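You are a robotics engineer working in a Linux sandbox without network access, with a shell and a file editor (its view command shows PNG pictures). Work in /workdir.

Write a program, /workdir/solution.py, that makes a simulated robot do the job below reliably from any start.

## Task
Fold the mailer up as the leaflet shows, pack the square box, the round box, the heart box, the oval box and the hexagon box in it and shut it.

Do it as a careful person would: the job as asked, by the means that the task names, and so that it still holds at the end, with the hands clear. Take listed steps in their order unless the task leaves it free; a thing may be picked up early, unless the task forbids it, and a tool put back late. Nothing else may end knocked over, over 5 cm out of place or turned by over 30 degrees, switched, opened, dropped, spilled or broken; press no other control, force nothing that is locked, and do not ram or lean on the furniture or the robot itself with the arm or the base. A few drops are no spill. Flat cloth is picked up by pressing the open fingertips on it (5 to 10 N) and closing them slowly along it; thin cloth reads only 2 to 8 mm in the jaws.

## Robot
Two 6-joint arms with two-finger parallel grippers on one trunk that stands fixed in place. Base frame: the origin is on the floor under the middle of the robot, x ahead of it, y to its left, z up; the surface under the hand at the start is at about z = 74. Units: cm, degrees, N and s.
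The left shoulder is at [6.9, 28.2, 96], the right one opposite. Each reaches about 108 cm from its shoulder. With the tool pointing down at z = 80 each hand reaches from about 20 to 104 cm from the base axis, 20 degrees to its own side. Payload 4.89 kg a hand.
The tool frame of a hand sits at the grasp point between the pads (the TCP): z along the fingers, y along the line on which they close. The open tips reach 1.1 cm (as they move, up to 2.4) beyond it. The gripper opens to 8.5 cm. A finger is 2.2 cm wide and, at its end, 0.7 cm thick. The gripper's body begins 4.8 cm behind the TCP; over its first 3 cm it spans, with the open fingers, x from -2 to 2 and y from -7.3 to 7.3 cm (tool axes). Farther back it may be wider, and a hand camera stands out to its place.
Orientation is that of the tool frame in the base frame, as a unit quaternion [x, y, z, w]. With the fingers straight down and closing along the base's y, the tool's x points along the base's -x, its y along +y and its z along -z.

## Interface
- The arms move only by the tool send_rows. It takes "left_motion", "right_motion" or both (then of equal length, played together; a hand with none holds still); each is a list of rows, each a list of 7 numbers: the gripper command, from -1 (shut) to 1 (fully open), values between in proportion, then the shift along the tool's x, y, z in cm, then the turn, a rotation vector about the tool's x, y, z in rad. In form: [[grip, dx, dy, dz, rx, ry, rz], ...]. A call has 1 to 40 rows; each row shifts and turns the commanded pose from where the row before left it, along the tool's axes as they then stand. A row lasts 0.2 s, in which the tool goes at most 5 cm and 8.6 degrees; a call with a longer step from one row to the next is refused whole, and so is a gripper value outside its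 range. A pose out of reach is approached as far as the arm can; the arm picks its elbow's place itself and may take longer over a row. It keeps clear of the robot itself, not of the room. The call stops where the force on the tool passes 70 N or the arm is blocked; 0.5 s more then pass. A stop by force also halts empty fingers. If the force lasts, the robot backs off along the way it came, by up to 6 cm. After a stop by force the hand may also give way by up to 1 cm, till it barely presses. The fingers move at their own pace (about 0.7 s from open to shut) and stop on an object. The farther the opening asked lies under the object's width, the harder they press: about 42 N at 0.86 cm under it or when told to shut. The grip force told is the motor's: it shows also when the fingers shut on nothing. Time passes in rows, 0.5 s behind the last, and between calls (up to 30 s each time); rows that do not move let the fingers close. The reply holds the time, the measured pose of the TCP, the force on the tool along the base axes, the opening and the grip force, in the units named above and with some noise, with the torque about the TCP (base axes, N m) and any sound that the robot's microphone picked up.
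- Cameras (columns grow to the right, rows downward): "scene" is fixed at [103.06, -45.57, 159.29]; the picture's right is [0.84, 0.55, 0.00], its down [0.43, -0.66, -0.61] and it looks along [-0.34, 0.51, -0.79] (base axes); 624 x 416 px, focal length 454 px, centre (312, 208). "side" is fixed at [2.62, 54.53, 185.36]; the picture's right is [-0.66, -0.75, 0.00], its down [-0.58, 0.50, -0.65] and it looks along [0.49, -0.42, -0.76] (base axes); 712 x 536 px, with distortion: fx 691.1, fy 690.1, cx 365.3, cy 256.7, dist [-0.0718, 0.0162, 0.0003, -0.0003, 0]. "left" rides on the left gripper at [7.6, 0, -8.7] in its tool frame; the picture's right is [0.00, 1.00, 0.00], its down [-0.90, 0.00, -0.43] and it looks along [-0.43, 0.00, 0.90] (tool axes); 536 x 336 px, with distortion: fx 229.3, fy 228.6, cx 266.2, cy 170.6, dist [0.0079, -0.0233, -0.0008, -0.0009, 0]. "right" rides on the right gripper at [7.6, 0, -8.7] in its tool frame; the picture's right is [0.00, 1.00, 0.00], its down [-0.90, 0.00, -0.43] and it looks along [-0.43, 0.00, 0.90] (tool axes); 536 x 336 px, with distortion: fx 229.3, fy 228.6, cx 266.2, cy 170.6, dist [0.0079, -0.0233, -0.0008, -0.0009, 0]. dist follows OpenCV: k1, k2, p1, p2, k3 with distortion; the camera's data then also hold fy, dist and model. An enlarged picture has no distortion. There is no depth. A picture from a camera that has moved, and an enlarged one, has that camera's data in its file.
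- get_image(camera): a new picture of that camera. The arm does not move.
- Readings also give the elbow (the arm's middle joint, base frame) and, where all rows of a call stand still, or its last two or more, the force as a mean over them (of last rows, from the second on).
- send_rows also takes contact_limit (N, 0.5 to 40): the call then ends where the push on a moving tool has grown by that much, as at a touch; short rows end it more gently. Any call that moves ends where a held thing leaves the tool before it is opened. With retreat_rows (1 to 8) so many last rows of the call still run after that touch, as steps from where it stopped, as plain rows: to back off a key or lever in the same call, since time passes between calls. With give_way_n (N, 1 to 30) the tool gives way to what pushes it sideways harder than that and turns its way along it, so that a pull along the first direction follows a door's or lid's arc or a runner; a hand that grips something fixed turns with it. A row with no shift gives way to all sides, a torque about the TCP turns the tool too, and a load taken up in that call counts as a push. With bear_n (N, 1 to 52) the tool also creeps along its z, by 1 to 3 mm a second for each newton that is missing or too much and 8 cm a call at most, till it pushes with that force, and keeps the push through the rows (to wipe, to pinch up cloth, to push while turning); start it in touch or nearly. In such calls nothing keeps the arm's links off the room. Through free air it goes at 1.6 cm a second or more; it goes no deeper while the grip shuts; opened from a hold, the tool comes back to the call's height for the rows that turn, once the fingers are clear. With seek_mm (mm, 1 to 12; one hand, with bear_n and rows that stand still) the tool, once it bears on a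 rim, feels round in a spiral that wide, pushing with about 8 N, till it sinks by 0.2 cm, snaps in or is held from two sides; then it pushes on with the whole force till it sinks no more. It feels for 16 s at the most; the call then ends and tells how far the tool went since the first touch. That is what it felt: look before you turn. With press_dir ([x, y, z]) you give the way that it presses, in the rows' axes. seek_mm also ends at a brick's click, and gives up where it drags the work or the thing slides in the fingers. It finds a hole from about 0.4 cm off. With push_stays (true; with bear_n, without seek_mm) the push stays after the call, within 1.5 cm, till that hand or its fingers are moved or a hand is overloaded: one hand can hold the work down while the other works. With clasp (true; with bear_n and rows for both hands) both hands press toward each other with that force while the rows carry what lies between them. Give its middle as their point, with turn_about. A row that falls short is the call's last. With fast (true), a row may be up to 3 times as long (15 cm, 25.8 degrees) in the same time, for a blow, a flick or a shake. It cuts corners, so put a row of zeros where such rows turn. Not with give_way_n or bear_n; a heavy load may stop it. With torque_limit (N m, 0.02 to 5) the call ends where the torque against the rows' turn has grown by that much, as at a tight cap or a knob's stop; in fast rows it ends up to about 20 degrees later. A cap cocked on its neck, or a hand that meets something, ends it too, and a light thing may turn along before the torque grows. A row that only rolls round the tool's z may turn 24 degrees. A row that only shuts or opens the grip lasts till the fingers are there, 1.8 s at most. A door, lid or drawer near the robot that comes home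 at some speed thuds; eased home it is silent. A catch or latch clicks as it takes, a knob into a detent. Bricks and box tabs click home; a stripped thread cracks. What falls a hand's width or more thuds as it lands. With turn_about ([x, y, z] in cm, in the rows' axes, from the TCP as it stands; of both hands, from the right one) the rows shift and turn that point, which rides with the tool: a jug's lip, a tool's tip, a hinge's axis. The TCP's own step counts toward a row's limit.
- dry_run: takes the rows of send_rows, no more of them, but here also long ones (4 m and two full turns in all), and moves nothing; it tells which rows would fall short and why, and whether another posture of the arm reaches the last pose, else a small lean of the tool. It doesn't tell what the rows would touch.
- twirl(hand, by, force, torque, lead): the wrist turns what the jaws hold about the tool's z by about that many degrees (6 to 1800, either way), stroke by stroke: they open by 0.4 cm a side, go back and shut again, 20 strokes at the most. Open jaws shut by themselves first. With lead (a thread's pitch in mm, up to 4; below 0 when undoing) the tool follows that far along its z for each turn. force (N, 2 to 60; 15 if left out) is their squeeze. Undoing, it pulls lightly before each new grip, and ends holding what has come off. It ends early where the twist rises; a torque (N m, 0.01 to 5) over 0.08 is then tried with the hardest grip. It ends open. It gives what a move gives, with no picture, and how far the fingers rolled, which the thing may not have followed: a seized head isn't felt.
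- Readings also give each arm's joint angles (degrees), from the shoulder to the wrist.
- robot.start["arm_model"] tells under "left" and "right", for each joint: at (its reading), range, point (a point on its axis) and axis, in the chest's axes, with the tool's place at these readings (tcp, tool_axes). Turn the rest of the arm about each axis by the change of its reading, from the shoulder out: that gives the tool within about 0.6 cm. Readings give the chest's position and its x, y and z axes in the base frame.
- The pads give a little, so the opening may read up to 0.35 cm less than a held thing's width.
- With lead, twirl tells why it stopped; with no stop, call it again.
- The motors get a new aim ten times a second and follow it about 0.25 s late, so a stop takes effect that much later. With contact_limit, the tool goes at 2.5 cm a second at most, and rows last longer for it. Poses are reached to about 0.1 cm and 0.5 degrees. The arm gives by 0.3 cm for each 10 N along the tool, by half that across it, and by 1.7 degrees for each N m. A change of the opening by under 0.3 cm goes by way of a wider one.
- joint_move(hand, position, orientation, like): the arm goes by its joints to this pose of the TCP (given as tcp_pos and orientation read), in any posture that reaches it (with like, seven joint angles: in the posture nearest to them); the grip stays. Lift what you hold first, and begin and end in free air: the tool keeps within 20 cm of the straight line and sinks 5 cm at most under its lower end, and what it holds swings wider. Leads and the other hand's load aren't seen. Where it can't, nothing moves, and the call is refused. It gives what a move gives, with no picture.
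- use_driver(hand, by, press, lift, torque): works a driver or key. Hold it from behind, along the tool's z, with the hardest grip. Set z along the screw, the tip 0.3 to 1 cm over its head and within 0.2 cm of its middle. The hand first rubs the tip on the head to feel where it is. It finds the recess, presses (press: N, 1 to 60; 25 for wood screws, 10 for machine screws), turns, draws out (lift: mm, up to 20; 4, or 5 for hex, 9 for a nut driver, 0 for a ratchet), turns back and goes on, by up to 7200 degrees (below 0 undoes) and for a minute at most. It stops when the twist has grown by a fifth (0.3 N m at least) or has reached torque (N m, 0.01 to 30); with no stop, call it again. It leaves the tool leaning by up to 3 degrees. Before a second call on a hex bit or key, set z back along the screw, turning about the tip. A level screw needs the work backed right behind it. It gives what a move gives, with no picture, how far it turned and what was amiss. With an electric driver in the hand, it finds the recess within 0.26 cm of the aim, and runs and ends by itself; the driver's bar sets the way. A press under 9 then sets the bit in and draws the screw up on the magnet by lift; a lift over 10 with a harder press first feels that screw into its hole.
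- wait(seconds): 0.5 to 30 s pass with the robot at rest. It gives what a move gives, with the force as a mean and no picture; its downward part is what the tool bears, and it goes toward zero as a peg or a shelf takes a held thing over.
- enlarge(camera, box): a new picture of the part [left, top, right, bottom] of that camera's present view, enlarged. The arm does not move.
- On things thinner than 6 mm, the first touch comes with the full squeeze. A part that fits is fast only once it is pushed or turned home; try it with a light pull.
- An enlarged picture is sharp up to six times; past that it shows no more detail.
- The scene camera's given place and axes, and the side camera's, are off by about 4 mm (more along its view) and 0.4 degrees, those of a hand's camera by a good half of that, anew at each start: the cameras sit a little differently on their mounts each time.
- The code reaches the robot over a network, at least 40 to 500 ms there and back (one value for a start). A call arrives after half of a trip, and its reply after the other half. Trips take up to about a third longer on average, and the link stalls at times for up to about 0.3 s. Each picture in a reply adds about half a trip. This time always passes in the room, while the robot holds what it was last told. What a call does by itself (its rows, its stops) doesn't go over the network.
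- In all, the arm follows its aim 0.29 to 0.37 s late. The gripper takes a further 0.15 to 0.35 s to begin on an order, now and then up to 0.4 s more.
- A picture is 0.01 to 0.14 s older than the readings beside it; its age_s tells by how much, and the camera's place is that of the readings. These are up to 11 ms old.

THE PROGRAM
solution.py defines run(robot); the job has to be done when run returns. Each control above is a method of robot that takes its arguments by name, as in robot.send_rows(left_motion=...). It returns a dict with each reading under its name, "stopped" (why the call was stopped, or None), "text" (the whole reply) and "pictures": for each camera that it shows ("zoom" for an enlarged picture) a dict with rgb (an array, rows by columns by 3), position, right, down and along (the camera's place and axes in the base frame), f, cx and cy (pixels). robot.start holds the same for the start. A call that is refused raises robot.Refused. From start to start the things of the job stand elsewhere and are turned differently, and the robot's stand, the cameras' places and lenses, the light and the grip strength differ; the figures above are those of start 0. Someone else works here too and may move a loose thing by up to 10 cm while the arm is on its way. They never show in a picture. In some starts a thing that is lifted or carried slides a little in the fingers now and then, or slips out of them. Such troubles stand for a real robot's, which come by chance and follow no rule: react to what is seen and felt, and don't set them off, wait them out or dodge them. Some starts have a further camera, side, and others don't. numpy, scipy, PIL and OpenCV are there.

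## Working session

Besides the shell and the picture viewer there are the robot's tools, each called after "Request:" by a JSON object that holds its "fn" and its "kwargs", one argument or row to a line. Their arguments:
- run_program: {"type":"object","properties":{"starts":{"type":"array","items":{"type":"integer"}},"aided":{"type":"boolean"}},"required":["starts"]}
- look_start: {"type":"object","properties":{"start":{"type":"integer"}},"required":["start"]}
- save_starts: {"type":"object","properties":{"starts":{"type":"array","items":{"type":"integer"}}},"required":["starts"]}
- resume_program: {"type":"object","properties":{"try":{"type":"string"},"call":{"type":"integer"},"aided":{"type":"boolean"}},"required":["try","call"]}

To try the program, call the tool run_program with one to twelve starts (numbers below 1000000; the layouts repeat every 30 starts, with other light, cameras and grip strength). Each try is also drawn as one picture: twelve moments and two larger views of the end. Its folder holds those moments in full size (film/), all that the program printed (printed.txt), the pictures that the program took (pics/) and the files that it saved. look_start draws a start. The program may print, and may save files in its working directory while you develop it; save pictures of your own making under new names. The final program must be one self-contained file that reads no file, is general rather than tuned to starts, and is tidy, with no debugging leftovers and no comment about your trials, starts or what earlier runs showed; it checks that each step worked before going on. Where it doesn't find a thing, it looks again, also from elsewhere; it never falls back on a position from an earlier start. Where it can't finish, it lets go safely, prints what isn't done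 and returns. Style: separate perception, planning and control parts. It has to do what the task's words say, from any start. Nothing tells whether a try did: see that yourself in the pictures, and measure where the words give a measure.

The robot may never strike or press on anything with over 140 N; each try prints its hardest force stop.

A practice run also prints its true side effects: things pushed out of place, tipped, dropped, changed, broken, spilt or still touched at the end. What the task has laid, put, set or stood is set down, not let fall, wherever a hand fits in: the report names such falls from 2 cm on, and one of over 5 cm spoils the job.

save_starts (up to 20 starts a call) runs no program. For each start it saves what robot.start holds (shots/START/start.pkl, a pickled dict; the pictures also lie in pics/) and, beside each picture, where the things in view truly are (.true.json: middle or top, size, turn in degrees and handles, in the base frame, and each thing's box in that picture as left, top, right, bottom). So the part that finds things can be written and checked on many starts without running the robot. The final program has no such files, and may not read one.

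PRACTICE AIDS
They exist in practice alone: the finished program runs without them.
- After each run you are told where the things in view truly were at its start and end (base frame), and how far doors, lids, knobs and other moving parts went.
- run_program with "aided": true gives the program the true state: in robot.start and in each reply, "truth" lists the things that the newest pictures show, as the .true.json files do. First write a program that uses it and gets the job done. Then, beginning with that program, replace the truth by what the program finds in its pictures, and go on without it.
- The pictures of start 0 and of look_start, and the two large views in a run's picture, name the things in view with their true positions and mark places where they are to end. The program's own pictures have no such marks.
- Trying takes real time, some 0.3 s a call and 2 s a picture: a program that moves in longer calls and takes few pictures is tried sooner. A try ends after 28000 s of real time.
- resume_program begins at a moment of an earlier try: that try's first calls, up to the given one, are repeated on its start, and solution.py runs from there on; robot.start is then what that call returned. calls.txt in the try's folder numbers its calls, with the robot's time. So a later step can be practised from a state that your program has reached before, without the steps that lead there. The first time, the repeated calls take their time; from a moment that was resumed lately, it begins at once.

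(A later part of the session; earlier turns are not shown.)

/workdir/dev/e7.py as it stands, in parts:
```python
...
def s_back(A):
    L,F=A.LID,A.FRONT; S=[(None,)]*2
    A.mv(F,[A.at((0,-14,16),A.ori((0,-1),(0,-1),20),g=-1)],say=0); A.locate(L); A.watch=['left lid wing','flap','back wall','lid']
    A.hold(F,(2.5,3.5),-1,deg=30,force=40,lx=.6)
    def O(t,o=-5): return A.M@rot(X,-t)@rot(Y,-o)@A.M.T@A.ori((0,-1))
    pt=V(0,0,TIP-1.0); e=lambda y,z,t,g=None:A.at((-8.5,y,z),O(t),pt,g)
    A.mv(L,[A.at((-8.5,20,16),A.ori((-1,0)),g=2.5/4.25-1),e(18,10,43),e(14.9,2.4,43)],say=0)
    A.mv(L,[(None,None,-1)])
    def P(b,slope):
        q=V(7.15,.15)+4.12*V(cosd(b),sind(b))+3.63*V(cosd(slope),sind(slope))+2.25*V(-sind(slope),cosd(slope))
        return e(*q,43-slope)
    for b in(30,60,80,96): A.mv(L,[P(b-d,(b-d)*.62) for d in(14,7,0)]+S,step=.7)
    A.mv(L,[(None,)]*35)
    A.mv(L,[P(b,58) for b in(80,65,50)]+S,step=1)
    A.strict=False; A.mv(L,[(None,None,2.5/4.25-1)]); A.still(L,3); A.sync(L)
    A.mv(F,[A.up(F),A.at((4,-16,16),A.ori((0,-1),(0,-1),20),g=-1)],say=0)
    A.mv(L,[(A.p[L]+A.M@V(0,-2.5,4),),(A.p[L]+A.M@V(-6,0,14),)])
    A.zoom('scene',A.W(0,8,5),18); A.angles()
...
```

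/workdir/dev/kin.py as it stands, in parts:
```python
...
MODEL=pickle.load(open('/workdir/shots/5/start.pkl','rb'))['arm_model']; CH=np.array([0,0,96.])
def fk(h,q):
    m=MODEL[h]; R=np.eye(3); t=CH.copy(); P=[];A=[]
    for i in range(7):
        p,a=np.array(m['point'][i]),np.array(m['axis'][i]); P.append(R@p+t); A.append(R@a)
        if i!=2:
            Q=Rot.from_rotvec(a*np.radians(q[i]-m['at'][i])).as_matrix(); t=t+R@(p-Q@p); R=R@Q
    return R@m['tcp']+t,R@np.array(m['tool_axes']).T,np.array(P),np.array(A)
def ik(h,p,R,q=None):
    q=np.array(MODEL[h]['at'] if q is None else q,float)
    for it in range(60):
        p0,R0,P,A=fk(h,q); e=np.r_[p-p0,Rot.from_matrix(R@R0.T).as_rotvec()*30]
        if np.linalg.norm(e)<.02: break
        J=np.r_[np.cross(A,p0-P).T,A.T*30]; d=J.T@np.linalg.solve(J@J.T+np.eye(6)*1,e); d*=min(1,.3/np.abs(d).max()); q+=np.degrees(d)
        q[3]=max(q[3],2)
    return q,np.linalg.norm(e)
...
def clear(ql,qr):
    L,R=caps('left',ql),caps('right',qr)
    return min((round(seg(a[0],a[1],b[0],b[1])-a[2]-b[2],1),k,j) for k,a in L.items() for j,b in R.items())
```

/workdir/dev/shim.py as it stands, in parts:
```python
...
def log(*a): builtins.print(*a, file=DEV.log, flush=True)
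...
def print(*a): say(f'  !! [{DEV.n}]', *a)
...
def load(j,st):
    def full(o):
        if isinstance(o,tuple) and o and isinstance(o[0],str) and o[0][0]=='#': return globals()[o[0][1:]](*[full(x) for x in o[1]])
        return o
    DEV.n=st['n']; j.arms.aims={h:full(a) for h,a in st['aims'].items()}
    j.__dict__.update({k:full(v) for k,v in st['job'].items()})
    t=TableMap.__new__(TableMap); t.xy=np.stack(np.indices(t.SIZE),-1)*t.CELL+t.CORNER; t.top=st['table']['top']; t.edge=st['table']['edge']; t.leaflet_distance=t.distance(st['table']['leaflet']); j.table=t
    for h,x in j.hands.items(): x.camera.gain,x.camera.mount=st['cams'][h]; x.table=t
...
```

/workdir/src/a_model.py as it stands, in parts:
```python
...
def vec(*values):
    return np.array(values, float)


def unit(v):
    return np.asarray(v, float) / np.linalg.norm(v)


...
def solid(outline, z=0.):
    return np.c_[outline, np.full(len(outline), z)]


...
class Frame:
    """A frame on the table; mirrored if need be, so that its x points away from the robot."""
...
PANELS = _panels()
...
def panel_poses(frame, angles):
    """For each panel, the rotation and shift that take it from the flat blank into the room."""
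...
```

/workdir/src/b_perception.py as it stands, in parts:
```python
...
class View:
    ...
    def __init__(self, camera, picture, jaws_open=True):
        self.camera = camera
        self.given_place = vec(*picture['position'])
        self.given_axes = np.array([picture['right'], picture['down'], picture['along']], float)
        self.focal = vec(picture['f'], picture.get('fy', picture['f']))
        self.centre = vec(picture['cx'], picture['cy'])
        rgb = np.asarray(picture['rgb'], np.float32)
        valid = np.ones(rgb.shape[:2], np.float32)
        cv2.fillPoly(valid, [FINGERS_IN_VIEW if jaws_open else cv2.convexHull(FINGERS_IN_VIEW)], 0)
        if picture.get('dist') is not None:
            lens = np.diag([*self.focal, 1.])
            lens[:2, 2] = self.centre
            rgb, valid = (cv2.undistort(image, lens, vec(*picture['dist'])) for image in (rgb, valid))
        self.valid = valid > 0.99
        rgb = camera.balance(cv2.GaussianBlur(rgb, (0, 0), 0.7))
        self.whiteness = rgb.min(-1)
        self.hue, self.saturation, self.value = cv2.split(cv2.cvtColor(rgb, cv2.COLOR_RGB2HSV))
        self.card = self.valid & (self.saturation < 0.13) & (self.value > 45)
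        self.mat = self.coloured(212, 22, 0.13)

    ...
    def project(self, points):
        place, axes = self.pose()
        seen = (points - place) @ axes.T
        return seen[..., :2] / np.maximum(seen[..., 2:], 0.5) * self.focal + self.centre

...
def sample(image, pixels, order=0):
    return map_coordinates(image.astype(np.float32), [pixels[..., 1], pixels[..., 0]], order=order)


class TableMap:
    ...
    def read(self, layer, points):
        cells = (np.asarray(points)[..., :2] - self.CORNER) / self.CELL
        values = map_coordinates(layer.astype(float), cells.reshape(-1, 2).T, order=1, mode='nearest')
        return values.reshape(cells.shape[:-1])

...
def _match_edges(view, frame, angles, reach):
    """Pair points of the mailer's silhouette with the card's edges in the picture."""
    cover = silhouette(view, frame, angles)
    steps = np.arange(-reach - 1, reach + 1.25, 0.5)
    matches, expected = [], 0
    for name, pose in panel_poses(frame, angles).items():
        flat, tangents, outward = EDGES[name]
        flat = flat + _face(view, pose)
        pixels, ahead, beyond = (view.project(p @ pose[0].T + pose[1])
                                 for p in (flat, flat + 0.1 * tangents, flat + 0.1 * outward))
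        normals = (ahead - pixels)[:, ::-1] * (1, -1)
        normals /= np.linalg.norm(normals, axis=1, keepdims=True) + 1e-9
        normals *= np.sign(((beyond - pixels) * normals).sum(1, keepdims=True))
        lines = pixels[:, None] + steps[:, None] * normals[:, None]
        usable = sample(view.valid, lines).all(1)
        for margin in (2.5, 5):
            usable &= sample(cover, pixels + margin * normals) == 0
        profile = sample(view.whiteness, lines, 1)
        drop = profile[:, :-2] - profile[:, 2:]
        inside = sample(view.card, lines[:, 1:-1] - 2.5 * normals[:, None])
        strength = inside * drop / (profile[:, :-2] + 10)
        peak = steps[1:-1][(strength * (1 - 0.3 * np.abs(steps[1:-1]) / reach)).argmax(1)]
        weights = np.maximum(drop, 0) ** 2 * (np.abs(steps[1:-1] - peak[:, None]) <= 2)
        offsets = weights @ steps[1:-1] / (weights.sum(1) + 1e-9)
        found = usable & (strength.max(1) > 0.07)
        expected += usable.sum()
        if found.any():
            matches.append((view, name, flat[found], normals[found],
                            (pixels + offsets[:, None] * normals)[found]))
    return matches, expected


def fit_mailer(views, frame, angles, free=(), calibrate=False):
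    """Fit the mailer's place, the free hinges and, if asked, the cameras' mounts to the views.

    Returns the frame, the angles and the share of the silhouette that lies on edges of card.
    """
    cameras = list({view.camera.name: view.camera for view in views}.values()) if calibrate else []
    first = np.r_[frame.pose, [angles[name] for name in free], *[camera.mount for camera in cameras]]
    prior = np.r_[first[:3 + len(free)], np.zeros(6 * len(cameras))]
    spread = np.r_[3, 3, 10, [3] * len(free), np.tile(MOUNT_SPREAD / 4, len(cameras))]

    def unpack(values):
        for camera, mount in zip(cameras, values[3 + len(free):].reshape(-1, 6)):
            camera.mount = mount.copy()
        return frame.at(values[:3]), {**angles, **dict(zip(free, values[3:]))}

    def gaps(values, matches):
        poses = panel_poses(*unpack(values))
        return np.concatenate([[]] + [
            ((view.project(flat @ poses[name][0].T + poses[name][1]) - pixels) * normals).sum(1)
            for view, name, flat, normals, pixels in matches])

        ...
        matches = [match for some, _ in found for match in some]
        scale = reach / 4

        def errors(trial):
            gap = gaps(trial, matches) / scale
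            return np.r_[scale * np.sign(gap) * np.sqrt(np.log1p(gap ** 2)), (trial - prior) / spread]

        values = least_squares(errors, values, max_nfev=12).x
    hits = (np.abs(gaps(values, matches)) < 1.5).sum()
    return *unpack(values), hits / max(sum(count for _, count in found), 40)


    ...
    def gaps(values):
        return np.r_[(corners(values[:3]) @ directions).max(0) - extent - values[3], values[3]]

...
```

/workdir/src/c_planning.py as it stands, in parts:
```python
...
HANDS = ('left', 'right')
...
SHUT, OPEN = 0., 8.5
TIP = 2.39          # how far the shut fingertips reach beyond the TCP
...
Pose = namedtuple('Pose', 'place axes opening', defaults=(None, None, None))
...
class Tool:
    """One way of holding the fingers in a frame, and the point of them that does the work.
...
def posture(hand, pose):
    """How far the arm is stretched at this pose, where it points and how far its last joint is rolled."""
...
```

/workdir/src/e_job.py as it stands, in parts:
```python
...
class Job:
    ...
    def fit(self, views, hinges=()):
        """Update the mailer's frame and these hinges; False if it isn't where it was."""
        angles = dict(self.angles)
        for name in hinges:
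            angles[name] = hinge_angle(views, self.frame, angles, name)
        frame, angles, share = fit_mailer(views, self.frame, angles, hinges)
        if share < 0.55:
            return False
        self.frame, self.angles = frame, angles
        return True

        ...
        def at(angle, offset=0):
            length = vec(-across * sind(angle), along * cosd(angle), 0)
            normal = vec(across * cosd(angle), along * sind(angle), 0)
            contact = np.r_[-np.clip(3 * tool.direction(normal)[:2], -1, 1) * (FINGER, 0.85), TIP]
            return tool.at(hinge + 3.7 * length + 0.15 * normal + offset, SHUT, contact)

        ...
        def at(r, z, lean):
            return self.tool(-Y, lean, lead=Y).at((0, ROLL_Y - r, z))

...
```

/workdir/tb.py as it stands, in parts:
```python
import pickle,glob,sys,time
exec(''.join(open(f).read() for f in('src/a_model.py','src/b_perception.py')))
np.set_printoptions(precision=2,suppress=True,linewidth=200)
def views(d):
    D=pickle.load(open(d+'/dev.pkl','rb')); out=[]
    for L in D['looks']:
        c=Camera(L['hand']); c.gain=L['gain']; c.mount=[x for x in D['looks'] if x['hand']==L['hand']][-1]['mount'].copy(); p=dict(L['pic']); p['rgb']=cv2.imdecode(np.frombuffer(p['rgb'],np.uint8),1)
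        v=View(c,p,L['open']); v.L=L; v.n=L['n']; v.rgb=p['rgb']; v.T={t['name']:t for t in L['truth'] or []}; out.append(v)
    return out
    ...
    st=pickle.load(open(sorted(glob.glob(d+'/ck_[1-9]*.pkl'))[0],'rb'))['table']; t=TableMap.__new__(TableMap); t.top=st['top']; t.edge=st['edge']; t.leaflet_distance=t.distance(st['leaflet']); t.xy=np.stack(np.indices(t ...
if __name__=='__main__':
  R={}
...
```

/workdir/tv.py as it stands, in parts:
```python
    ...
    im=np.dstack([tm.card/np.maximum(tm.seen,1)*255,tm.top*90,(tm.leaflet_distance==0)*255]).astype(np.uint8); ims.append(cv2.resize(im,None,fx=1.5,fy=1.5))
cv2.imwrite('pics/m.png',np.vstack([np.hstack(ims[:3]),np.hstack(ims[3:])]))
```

```bash
cd /workdir; sed -n '/==== 6/,/^\[223\]/p' runs/050_start13/log.txt | cut -c1-200; grep FIT runs/050_start13/log.txt | cut -c1-230
cat > ov.py <<'E'
from tb import *
def tangles(L,D=None):
    mir=L['frame'][1]; out={}
    for t in L['truth']:
        if 'now' in t:
            n=t['name'].replace('mailer ','').replace('lid wing','wing').replace('lid flap','flap'); n=n.replace('left','far' if mir else 'near').replace('right','near' if mir else 'far'); out[n]=t['now']
    return out
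def tframe(L):
    t=[t for t in L['truth'] if t['name']=='mailer'][0]; return Frame(*t['centre'][:2],(t['yaw']+90)%180-90,L['frame'][1])
def draw(v,fr,a,k=2):
    im=cv2.undistort(v.rgb,np.array([[v.focal[0],0,v.centre[0]],[0,v.focal[1],v.centre[1]],[0,0,1]]),np.array(v.L['pic']['dist'])); im=cv2.resize(im[...,::-1],None,fx=k,fy=k,interpolation=cv2.INTER_CUBIC)
    ms,ex=_match_edges(v,fr,a,3); P=panel_poses(fr,a); hit=0
    for n,(ax,o) in P.items():
        cv2.polylines(im,[np.round((v.project(solid(PANELS[n].outline)@ax.T+o)+.5)*k-.5).astype(np.int32)],True,(255,128,0),1)
    for _,n,flat,nor,px in ms:
        g=((v.project(flat@P[n][0].T+P[n][1])-px)*nor).sum(1); hit+=(abs(g)<1.5).sum()
        for p,e in zip(px,g): cv2.circle(im,tuple(np.round((p+.5)*k-.5).astype(int)),2,(0,200,0) if abs(e)<1.5 else (0,0,255),-1)
    cv2.putText(im,f'{v.n} {hit}/{ex}',(5,25),0,.8,(0,255,255),2); return im
if __name__=='__main__':
    V={v.n:v for v in views(sys.argv[1])}; ims=[]
    for n in sys.argv[2:]:
        v=V[int(n)]; a={**v.L['angles'],**tangles(v.L)}; ims.append(draw(v,tframe(v.L),a,1.5))
    while len(ims)%2: ims.append(ims[0]*0)
    cv2.imwrite('pics/m.png',np.vstack([np.hstack(ims[i:i+2]) for i in range(0,len(ims),2)]))
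E
python3 - <<'E'
import pickle
D=pickle.load(open('/workdir/runs/050_start13/dev.pkl','rb')); print([(L['n'],L['hand'][0]) for L in D['looks']][-22:])
E
```

```text
==== 6 pack the square box (call 206)
[207] 513 l15 p=[-11.57 -33.14  25.42] e=[-0.35 -0.17 -0.58] F=[0.8 0.5 0.9] o=8.54
[208] 518 r19 p=[-0.36 38.53  9.92] e=[ 0.24  0.24 -0.4 ] F=[ 0.3  0.3 -0.3] o=8.52
   BOX 209 square box 0.97 [ 73.04 -29.4   54.97] [-0.06  0.1 ] 90 0
[210] 520 r5 p=[-0.27 38.66  9.92] e=[ 0.17  0.19 -0.4 ] F=[ 0.5 -0.5  0.6] o=6.36
[211] 521 r1 p=[-0.34 38.7   7.02] e=[ 0.1   0.23 -0.3 ] F=[-0.2  0.1 -0.3] o=6.36
[212] 523 r8 p=[-0.37 38.61  2.98] e=[ 0.07  0.14 -0.34] F=[-0.1 -0.4 -0.1] o=6.36
[213] 525 r1 p=[-0.37 38.61  3.02] e=[ 0.07  0.14 -0.3 ] F=[ 0.6 -0.1  0.6] o=4.13
[214] 527 r4 p=[-0.38 38.52  8.63] e=[ 0.06  0.05 -0.39] F=[0.9 0.2 0.4] o=4.13
[215] 531 r17 p=[ 5.52 -2.22  8.61] e=[-0.08  0.18 -0.41] F=[ 0.5 -0.9 -0.5] o=4.13
   MISMATCH 0.000
[217] 536 r20 p=[ 5.65 -2.18  3.33] e=[0.05 0.22 0.11] F=[-0.5 -0.   0.3] o=4.13 stopped in row 20 (right hand): the force on the tool changed by as much as was asked; the commanded pose now lies on t
[218] 538 r1 p=[ 5.65 -2.18  3.32] e=[ 0.    0.   -0.01] F=[0.5 0.3 0.7] o=5.06
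[219] 539 r5 p=[ 5.58 -2.24 10.25] e=[-0.07 -0.06 -0.08] F=[ 0.1  0.  -0.7] o=5.06
[220] 542 r7 p=[ 2.87  2.18 21.94] e=[-0.13  0.18 -0.06] F=[ 0.6  0.4 -0.2] o=8.49
   FIT [221] q=0.52 [73.37  9.27 -0.18] d=[ 0.03  0.19 -0.38] {} | bw=0 fw=89 iw=87 lbe=80 lfe=90 ls=90 rbe=80 rs=90 wt=92 dM=[ 0.03 -0.27] 0.2
  !! [221] the mailer has moved; trying again
[222] 544 l1 p=[-11.54 -33.11  25.41] e=[0.01 0.   0.  ] F=[ 0.2  0.6 -0.5] o=8.54
[223] 545 r1 p=[ 2.87  2.18 21.93] e=[0. 0. 0.] F=[0.6 0.4 0.7] o=8.49
   FIT [3, 5, 8, 10] q=1.00 [78.85  5.99  7.62] d=[-0.03  0.02  1.62] {} | bw=0 fw=0 iw=0 l=0 lf=0 rbe=0 rfe=0 rlw=0 rs=0 wt=0 dM=[ 0.15 -0.19] 0.4
   FIT [12, 14, 16, 19, 21, 23] q=0.99 [78.95  5.75  7.62] d=[ 0.1  -0.24  0.  ] {} | bw=0 fw=0 iw=0 l=0 lbe=0 lf=0 lfe=0 llw=0 ls=0 rbe=0 rfe=0 rlw=0 rs=0 wt=0 dM=[0.05 0.05] 0.4
   FIT [33, 34] q=0.98 [73.26  8.55  0.62] d=[-0.02  0.05  0.62] {} | bw=0 fw=0 iw=0 l=0 lf=0 llw=0 rfe=0 rlw=0 wt=0 dM=[0.14 0.05] 0.4
   FIT [42] q=0.99 [73.33  8.58  0.6 ] d=[ 0.07  0.02 -0.02] {} | bw=0 fw=0 l=0 lbe=0 llw=0 ls=0 rbe=0 rlw=0 rs=0 dM=[0.07 0.02] 0.4
   FIT [66, 67] q=0.90 [73.08  8.52  0.66] d=[-0.25 -0.05  0.06] {'near side': 90, 'far side': 86, 'near front ear': -31, 'far front ear': -15, 'near back ear': -29, 'far back ear': -17} | fw=0 iw=0 l=0 lf=0 lfe=-16 ls=88 rfe=-30 
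   FIT [74] q=0.91 [73.14  8.56  0.65] d=[ 0.06  0.03 -0.01] {} | bw=0 fw=0 l=0 lbe=-16 lfe=-16 ls=88 rbe=-30 rs=91 wt=0 dM=[0.06 0.04] 0.3
   FIT [89] q=0.77 [73.37  8.48  0.08] d=[ 0.23 -0.07 -0.58] {} | bw=0 fw=0 iw=0 lbe=-16 lfe=80 ls=83 rfe=83 rs=84 wt=0 dM=[-0.17  0.02] 0.9
   FIT [99, 100] q=0.91 [73.1   8.55  0.68] d=[-0.27  0.07  0.61] {'near side': 84, 'far side': 82, 'near front ear': 80, 'far front ear': 80, 'near back ear': 80, 'far back ear': 81} | fw=0 iw=0 l=0 lf=0 lfe=80 ls=83 rfe=83 rs=85
   FIT [108] q=0.88 [73.14  8.58  0.68] d=[ 0.04  0.03 -0.  ] {} | fw=0 iw=0 lbe=80 lfe=80 ls=83 rbe=80 rfe=83 rs=85 wt=0 dM=[0.06 0.02] 0.3
   FIT [158, 159] q=0.82 [73.32  8.92  0.56] d=[ 0.18  0.34 -0.13] {} | fw=89 iw=87 l=0 lf=0 lfe=90 ls=90 rfe=90 rs=90 wt=92 dM=[ 0.08 -0.02] 0.4
   FIT [166] q=0.86 [73.36  8.82  0.47] d=[ 0.04 -0.1  -0.09] {} | bw=0 l=0 lbe=80 lf=0 llw=0 ls=90 rbe=80 rlw=0 rs=90 dM=[0.04 0.08] 0.5
   FIT [205, 206] q=0.66 [73.34  9.07  0.21] d=[-0.02  0.26 -0.26] {'near wing': 120, 'far wing': 107, 'flap': 78} | fw=89 iw=87 l=0 lf=81 lfe=90 llw=101 rfe=90 rlw=101 wt=92 dM=[ 0.06 -0.07] -0.2
   FIT [221] q=0.52 [73.37  9.27 -0.18] d=[ 0.03  0.19 -0.38] {} | bw=0 fw=89 iw=87 lbe=80 lfe=90 ls=90 rbe=80 rs=90 wt=92 dM=[ 0.03 -0.27] 0.2
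   FIT [225, 226] q=0.71 [73.37  9.09  0.28] d=[0.03 0.02 0.07] {} | fw=89 iw=87 l=0 lf=81 lfe=90 llw=101 rfe=90 rlw=101 wt=92 dM=[ 0.03 -0.09] -0.3
   FIT [240, 241] q=0.71 [73.36  9.09  0.16] d=[-0.01 -0.   -0.12] {} | fw=89 iw=87 l=0 lf=81 lfe=90 llw=101 rfe=90 rlw=101 wt=92 dM=[ 0.04 -0.09] -0.2
   FIT [256] q=0.48 [73.44  9.43  0.72] d=[0.09 0.34 0.56] {} | bw=0 fw=89 iw=87 lbe=80 lfe=90 ls=90 rbe=80 rs=90 wt=92 dM=[-0.04 -0.13] 0.3
   FIT [260, 261] q=0.68 [73.42  9.36  1.06] d=[0.06 0.27 0.89] {} | fw=89 iw=87 l=0 lf=81 lfe=90 rfe=90 rlw=101 rs=90 wt=92 dM=[-0.02 -0.06] -0.1
   FIT [275, 276] q=0.68 [73.4   9.38  0.78] d=[-0.02  0.03 -0.27] {} | fw=89 iw=87 l=0 lf=81 lfe=90 llw=101 rfe=90 rlw=101 wt=92 dM=[-0.   -0.08] 0.2
   FIT [291] q=0.51 [73.44  9.56  0.91] d=[0.04 0.17 0.13] {} | bw=0 fw=89 iw=87 lbe=80 lfe=90 ls=90 rbe=80 rs=90 wt=92 dM=[ 0.06 -0.16] 0.1
[(166, 'r'), (205, 'l'), (206, 'r'), (209, 'r'), (216, 'r'), (221, 'r'), (225, 'l'), (226, 'r'), (229, 'l'), (240, 'l'), (241, 'r'), (244, 'l'), (251, 'l'), (256, 'l'), (260, 'l'), (261, 'r'), (264, 'l'), (275, 'l'), (276, 'r'), (279, 'l'), (286, 'l'), (291, 'l')]
```

```bash
cd /workdir; python3 ov.py runs/050_start13 205 206 221 166
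```

```text
Traceback (most recent call last):
  File "/workdir/ov.py", line 22, in <module>
    v=V[int(n)]; a={**v.L['angles'],**tangles(v.L)}; ims.append(draw(v,tframe(v.L),a,1.5))
                                                                ~~~~^^^^^^^^^^^^^^^^^^^^^
  File "/workdir/ov.py", line 12, in draw
    ms,ex=_match_edges(v,fr,a,3); P=panel_poses(fr,a); hit=0
          ^^^^^^^^^^^^
NameError: name '_match_edges' is not defined
```

View /workdir/pics/m.png

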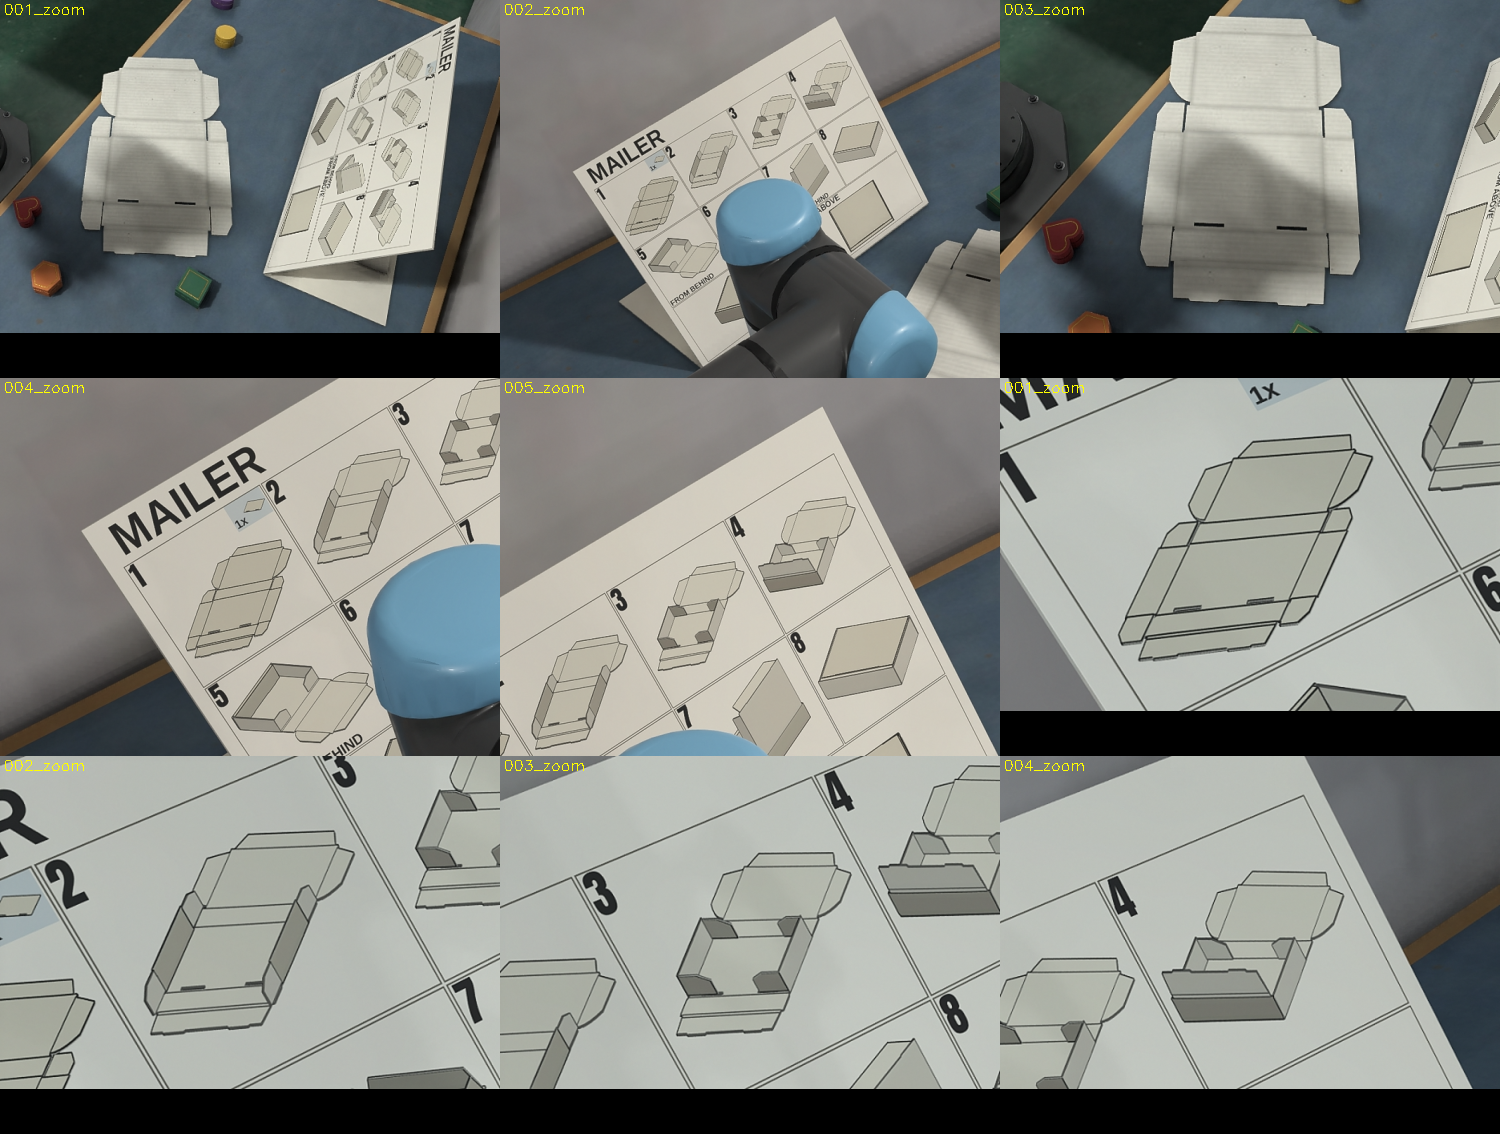

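```bash
cd /workdir; sed -i '1s/.*/from tb import *\nfrom tb import _match_edges/' ov.py; python3 ov.py runs/050_start13 205 206 221 166
```

```text
(no output)
```

View /workdir/pics/m.png

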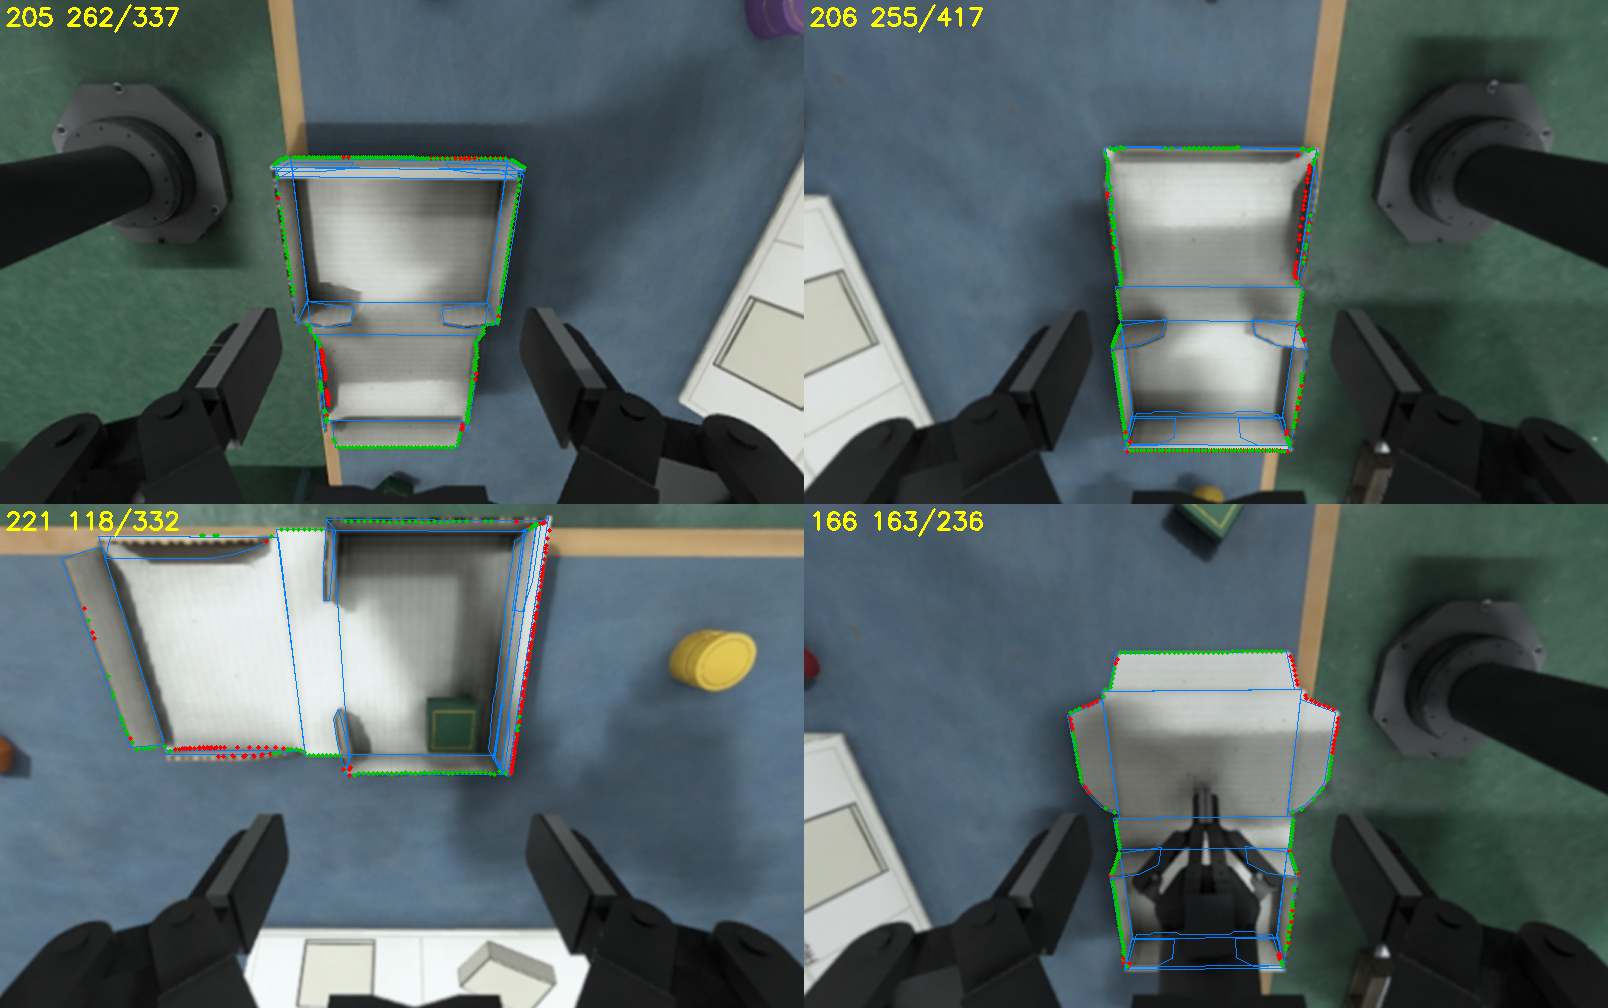

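```bash
cd /workdir; cat > bench.py <<'E'
from ov import *
import re,tb
def cases(dirs):
    for d in dirs:
        V={v.n:v for v in views(d)}
        for l in open(d+'/log.txt'):
            m=re.match(r'\s+FIT (\[.*?\])',l)
            if m:
                vs=[V[n] for n in eval(m.group(1))]
                if len(vs)>2 or vs[0].L['frame'] is None or not any(t['name']=='mailer' for t in vs[0].L['truth']): continue
                a=dict(vs[0].L['angles'])
                for v in vs: a.update(tangles(v.L))
                if abs(a.get('front wall',0)-89)>5 and a.get('front wall',0)>5: continue
                yield d,vs,tframe(vs[0].L),a
if __name__=='__main__':
    rng=np.random.default_rng(0); R={}
    for d,vs,fr,a in cases(sys.argv[1:]):
        st='flat' if a.get('near side',0)<5 else 'sides' if a.get('front wall',0)<5 else 'tray' if a.get('flap',0)<5 else 'tuck'
        f,_,q=fit_mailer(vs,fr.at(fr.pose+rng.normal(size=3)*(.5,.5,1.5)),a); e=f.pose-fr.pose
        g,_,q2=fit_mailer(vs,fr.at(fr.pose+np.r_[unit(rng.normal(size=2))*rng.uniform(2,7),rng.normal()*5]),a); bad=np.linalg.norm((g.pose-fr.pose)[:2])>.6
        R.setdefault((st,len(vs)),[]).append([*np.abs(e),q,q2*bad])
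        if q<.6 or abs(e[:2]).max()>.35 or q2*bad>.5: print(d,[v.n for v in vs],st,e,round(q,2),'| bad',g.pose-fr.pose,round(q2,2))
    for k in sorted(R): a=np.array(R[k]); print(k,len(a),'mean',a.mean(0),'max',a.max(0),'minq',a[:,3].min().round(2))
E
D="runs/047_start0 runs/047_start3 runs/050_start13 runs/050_start5 runs/048_start0"; python3 bench.py $D | tail -22
python3 - <<'E'
def sub(f,a,b,n=1):
    s=open(f).read(); assert s.count(a)>=1,(f,a); open(f,'w').write(s.replace(a,b,n))
P='src/b_perception.py'
sub(P,"self.whiteness = rgb.min(-1)","self.whiteness = rgb.min(-1) - 1.5 * np.ptp(rgb, axis=-1)")
sub(P,'''        inside = sample(view.card, lines[:, 1:-1] - 2.5 * normals[:, None])
        strength = inside * drop / (profile[:, :-2] + 10)
''','''        inside, outside = (sample(view.saturation, lines[:, 1:-1] + way * normals[:, None], 1) for way in (-2, 3))
        strength = (inside < 0.22) * np.clip(8 * (outside - inside), 0, 1) * drop / (np.abs(profile[:, :-2]) + 40)
''')
E
python3 bench.py $D | tail -22
```

```text
runs/047_start0 [254] tuck [-0.63  0.71 -3.79] 0.4 | bad [ 2.94  7.37 -3.06] 0.04
runs/050_start13 [221] tuck [-0.04  0.24 -0.26] 0.55 | bad [-0.04  0.22  0.61] 0.53
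runs/050_start13 [256] tuck [ 0.04  0.08 -0.27] 0.52 | bad [ 0.03  0.08 -0.25] 0.52
runs/050_start13 [291] tuck [-0.08  0.12 -0.11] 0.55 | bad [-0.12 -3.77 -1.25] 0.21
('flat', 1) 4 mean [0.03 0.05 0.47 0.99 0.12] max [0.07 0.1  0.61 0.99 0.17] minq 0.98
('flat', 2) 9 mean [0.06 0.05 0.41 0.98 0.14] max [0.14 0.09 0.63 0.98 0.32] minq 0.97
('sides', 1) 13 mean [0.04 0.04 0.38 0.89 0.13] max [0.09 0.11 0.57 0.98 0.37] minq 0.75
('sides', 2) 8 mean [0.05 0.04 0.37 0.9  0.19] max [0.11 0.07 0.58 0.93 0.27] minq 0.88
('tray', 1) 4 mean [0.04 0.04 0.27 0.9  0.12] max [0.07 0.08 0.53 0.94 0.17] minq 0.85
('tray', 2) 8 mean [0.03 0.04 0.14 0.81 0.18] max [0.09 0.14 0.43 0.85 0.42] minq 0.72
('tuck', 1) 4 mean [0.19 0.29 1.11 0.51 0.06] max [0.63 0.71 3.79 0.55 0.21] minq 0.4
('tuck', 2) 7 mean [0.04 0.05 0.28 0.7  0.23] max [0.09 0.13 0.8  0.74 0.31] minq 0.66
runs/050_start13 [221] tuck [ 0.    0.2  -0.06] 0.55 | bad [0.12 0.19 1.96] 0.46
('flat', 1) 4 mean [0.03 0.04 0.47 0.99 0.07] max [0.06 0.11 0.62 1.   0.11] minq 0.98
('flat', 2) 9 mean [0.06 0.05 0.42 0.97 0.13] max [0.13 0.08 0.63 0.98 0.3 ] minq 0.96
('sides', 1) 13 mean [0.04 0.05 0.4  0.85 0.06] max [0.08 0.13 0.58 0.93 0.34] minq 0.76
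('sides', 2) 8 mean [0.04 0.04 0.38 0.88 0.15] max [0.1  0.07 0.58 0.9  0.42] minq 0.83
('tray', 1) 4 mean [0.05 0.06 0.35 0.85 0.11] max [0.09 0.11 0.87 0.89 0.18] minq 0.79
('tray', 2) 8 mean [0.02 0.05 0.16 0.79 0.1 ] max [0.08 0.14 0.53 0.83 0.31] minq 0.73
('tuck', 1) 4 mean [0.05 0.13 0.18 0.69 0.09] max [0.1  0.2  0.41 0.81 0.28] minq 0.55
('tuck', 2) 7 mean [0.04 0.09 0.26 0.69 0.28] max [0.1  0.15 0.6  0.74 0.39] minq 0.65
```

```bash
cd /workdir; python3 - <<'E'
def sub(f,a,b,n=1):
    s=open(f).read(); assert s.count(a)>=1,(f,a); open(f,'w').write(s.replace(a,b,n))
P='src/b_perception.py'
sub(P,"matches, expected = [], 0","matches, expected = [], np.zeros(2)")
sub(P,"expected += usable.sum()","expected += (normals[usable] ** 2).sum(0)")
sub(P,'''    hits = (np.abs(gaps(values, matches)) < 1.5).sum()
    return *unpack(values), hits / max(sum(count for _, count in found), 40)
''','''    normals = np.concatenate([np.zeros((0, 2))] + [match[3] for match in matches])
    hits = (normals[np.abs(gaps(values, matches)) < 2] ** 2).sum(0)
    return *unpack(values), np.min(hits / np.maximum(sum(count for _, count in found), 20))
''')
sub(P,"the share of the silhouette that lies on edges of card.","the share of the silhouette that lies on edges of card\n    (of its upright or its level edges, whichever is less).")
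E
sed -i 's/{hit}\/{ex}/{hit}\/{ex.sum():.0f}/' ov.py
D="runs/047_start0 runs/047_start3 runs/050_start13 runs/050_start5 runs/048_start0 runs/050_start0 runs/050_start3 runs/047_start13"; python3 bench.py $D | tail -22; cat tmp2.py | head -40
```

```text
('flat', 1) 7 mean [0.05 0.05 0.42 0.99 0.03] max [0.12 0.11 0.62 1.   0.08] minq 0.97
('flat', 2) 16 mean [0.05 0.05 0.4  0.99 0.05] max [0.13 0.12 0.63 1.   0.15] minq 0.98
('sides', 1) 21 mean [0.05 0.06 0.37 0.83 0.05] max [0.09 0.13 0.66 0.92 0.36] minq 0.7
('sides', 2) 14 mean [0.04 0.04 0.34 0.89 0.06] max [0.1  0.07 0.63 0.94 0.36] minq 0.83
('tray', 1) 4 mean [0.05 0.06 0.35 0.87 0.06] max [0.09 0.11 0.87 0.92 0.14] minq 0.78
('tray', 2) 12 mean [0.05 0.04 0.24 0.85 0.02] max [0.1  0.14 0.53 0.9  0.13] minq 0.74
('tuck', 1) 4 mean [0.05 0.13 0.18 0.7  0.01] max [0.1  0.2  0.41 0.72 0.03] minq 0.64
('tuck', 2) 7 mean [0.04 0.09 0.26 0.76 0.07] max [0.1  0.15 0.6  0.83 0.31] minq 0.71
from tmp1 import *
import json,glob
for c in((68.5,-9),(68.5,-6),(68.5,-12),(75,-9),(75,-12)):
  A.c=V(*c,74); print(c)
  for px,lx,d,xx in((-4.5,0,25,6),(-4.5,.5,30,6),(-4.5,0,35,6),(-5,.4,33,6),(-4.5,.4,35,5.5)):
    R=A.ori((lx,1),(lx,1),d)
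    print('  click',px,lx,d,both(A.at((xx,-6.6,4.4),R,A.low(R)),A.at((px,-6.85,1.1),A.ori((-1,0)))))
  print('  over',both(A.at((0,3.5,.3),A.ori((0,1),(0,1),25),(HW,0,TIP)),A.at((-4.5,-6,1.1),A.ori((-1,0)))),both(A.at((2,3.5,.3),A.ori((0,1),(0,1),30),(HW,0,TIP)),A.at((-4.5,-6,1.1),A.ori((-1,0)))))
  for sx in(-1,1):
    Hh=A.at((0,5.5,.3),A.ori((0,1),(0,1),25),(HW,0,TIP))
    print('  side',both(Hh,A.at((sx*15.1,2,0),A.ori((-1,0),(0,-1),8))),both(Hh,A.at((sx*7.2,0,1),A.ori((-1,0),(0,-1),30))))
    Hh=A.at((0,14,.3),A.ori((0,-1),(0,-1),20),(HW,0,TIP))
    print('  wing',both(A.at((sx*13.8,17.5,0),A.ori((-1,0),(0,1),8)),Hh),both(A.at((sx*7.2,19.5,1),A.ori((-1,0),(0,1),30)),Hh))
  print('  flap',both(A.at((0,22,1),A.ori((0,1),(0,1),3)),Hh))
  print('  front',both(H((0,-8.3),(0,1),(0,1),35),A.at((0,-14.7,3),A.ori((0,-1),(0,-1),2))),both(H((0,3.5),(0,1),(0,1),25),A.at((0,-5,5),A.ori((0,-1),(0,-1),13))))
  print('  back',[both(P(96,59,43),H(xy,l,l,d)) for xy,l,d in(((2.5,3.5),(.6,-1),30),((3.8,4.2),(.6,-1),30),((4.5,4.2),(.3,-1),30))])
```

```bash
cd /workdir; sed -i 's/if share < 0.55:/if share < 0.5:/' src/e_job.py; cat > clr.py <<'E'
import sys,pickle,glob; sys.path.insert(0,'dev')
import kin
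exec(''.join(open(f).read() for f in sorted(glob.glob('src/[a-z]_*.py'))))
np.set_printoptions(precision=2,suppress=True,linewidth=200)
def q0(h,p):
    q=np.array(kin.MODEL[h]['at'],float); p0,R0,_,_=kin.fk(h,q); rv=Rotation.from_matrix(R0.T@p.axes).as_rotvec()
    for t in(.33,.66,1): q,e=kin.ik(h,p0+(p.place-p0)*t,R0@Rotation.from_rotvec(rv*t).as_matrix(),q)
    return q
def both(fr,lid,front):
    l,r=(front,lid) if fr.mirrored else (lid,front); c=kin.clear(q0('left',l),q0('right',r))
    return float(c[0]),c[1],c[2],round(float(posture('left',l).stretch),1),round(float(posture('right',r).stretch),1)
if __name__=='__main__':
  for d in sys.argv[1:]:
    D=pickle.load(open(d+'/dev.pkl','rb')); q={}; P={}; worst={}
    for n,stage,rows in D['rows']:
        by={h:[Pose(*p) for g,p in rows if g==h] for h in HANDS}; m=max(map(len,by.values()))
        for i in sorted({*range(0,m,2),m-1}):
            for h in HANDS:
                if by[h]:
                    p=by[h][i]; P[h]=p; q[h]=kin.ik(h,p.place,p.axes,q[h])[0] if h in q else q0(h,p)
            if len(q)==2:
                c=kin.clear(q['left'],q['right']); s=max(posture(h,P[h]).stretch for h in HANDS); w=worst.setdefault(stage,[(99,),(0,)])
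                w[0]=min(w[0],(float(c[0]),n,c[1],c[2])); w[1]=max(w[1],(round(float(s),1),n))
    print(d); [print('  ',k,*v) for k,v in worst.items()]
E
python3 clr.py runs/050_start13; python3 - <<'E'
exec(open('clr.py').read().split("if __name__")[0])
for x in (68.5,75.5):
  fr=Frame(x,-8.5,0); print(x)
  for px,pl in((-4.5,10),(-5.5,10),(-6,15)):
    for xx,lean,tw in((6,35,(0,1)),(6,18,(0,1)),(5,18,(0,1)),(6,20,(-.3,1)),(4,18,(0,1))):
      a=Tool(fr,Y,lean,tw).at((xx,-6.5,4.4),SHUT,vec(0,0,TIP)); b=Tool(fr,-X,pl,-X).at((px,-6.85,1.1),SHUT,vec(0,0,TIP))
      print('  ',px,pl,xx,lean,tw,both(fr,a,b))
E
```

```text
runs/050_start13
   find the things (33.5, 11, 'kn', 'kn') (78.1, 20)
   bring the mailer to the work place (14.0, 32, 'box', 'box') (71.9, 25)
   raise the sides (1.7, 54, 'fin', 'box') (78.5, 54)
   fold the ears in (6.0, 92, 'box', 'box') (78.5, 94)
   fold the front wall over (1.7, 149, 'box', 'kn') (74.6, 149)
   fold the wings and the flap (2.7, 178, 'box', 'fin') (76.9, 178)
   pack the square box (14.0, 207, 'box', 'box') (80.5, 220)
68.5
   -4.5 10 6 35 (0, 1) (3.0, 'kn', 'box', 69.4, 48.4)
   -4.5 10 6 18 (0, 1) (1.1, 'kn', 'box', 73.4, 48.4)
   -4.5 10 5 18 (0, 1) (0.4, 'kn', 'box', 72.6, 48.4)
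   -4.5 10 6 20 (-0.3, 1) (0.6, 'kn', 'box', 71.1, 48.4)
   -4.5 10 4 18 (0, 1) (-0.3, 'kn', 'box', 71.8, 48.4)
   -5.5 10 6 35 (0, 1) (3.6, 'kn', 'box', 69.4, 47.5)
   -5.5 10 6 18 (0, 1) (1.9, 'kn', 'box', 73.4, 47.5)
   -5.5 10 5 18 (0, 1) (1.1, 'kn', 'box', 72.6, 47.5)
   -5.5 10 6 20 (-0.3, 1) (1.4, 'kn', 'box', 71.1, 47.5)
   -5.5 10 4 18 (0, 1) (0.4, 'kn', 'box', 71.8, 47.5)
   -6 15 6 35 (0, 1) (4.8, 'kn', 'box', 69.4, 45.1)
   -6 15 6 18 (0, 1) (3.3, 'kn', 'box', 73.4, 45.1)
   -6 15 5 18 (0, 1) (2.4, 'kn', 'box', 72.6, 45.1)
   -6 15 6 20 (-0.3, 1) (2.7, 'kn', 'box', 71.1, 45.1)
   -6 15 4 18 (0, 1) (1.6, 'kn', 'box', 71.8, 45.1)
75.5
   -4.5 10 6 35 (0, 1) (3.0, 'kn', 'box', 75.5, 54.9)
   -4.5 10 6 18 (0, 1) (1.1, 'kn', 'box', 79.2, 54.9)
   -4.5 10 5 18 (0, 1) (0.4, 'kn', 'box', 78.4, 54.9)
   -4.5 10 6 20 (-0.3, 1) (0.6, 'kn', 'box', 76.8, 54.9)
   -4.5 10 4 18 (0, 1) (-0.3, 'kn', 'box', 77.5, 54.9)
   -5.5 10 6 35 (0, 1) (3.6, 'kn', 'box', 75.5, 54.0)
   -5.5 10 6 18 (0, 1) (1.9, 'kn', 'box', 79.2, 54.0)
   -5.5 10 5 18 (0, 1) (1.1, 'kn', 'box', 78.4, 54.0)
   -5.5 10 6 20 (-0.3, 1) (1.4, 'kn', 'box', 76.8, 54.0)
   -5.5 10 4 18 (0, 1) (0.4, 'kn', 'box', 77.5, 54.0)
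   -6 15 6 35 (0, 1) (4.8, 'kn', 'box', 75.5, 51.5)
   -6 15 6 18 (0, 1) (3.3, 'kn', 'box', 79.2, 51.5)
   -6 15 5 18 (0, 1) (2.5, 'kn', 'box', 78.4, 51.5)
   -6 15 6 20 (-0.3, 1) (2.7, 'kn', 'box', 76.8, 51.5)
   -6 15 4 18 (0, 1) (1.6, 'kn', 'box', 77.5, 51.5)
```

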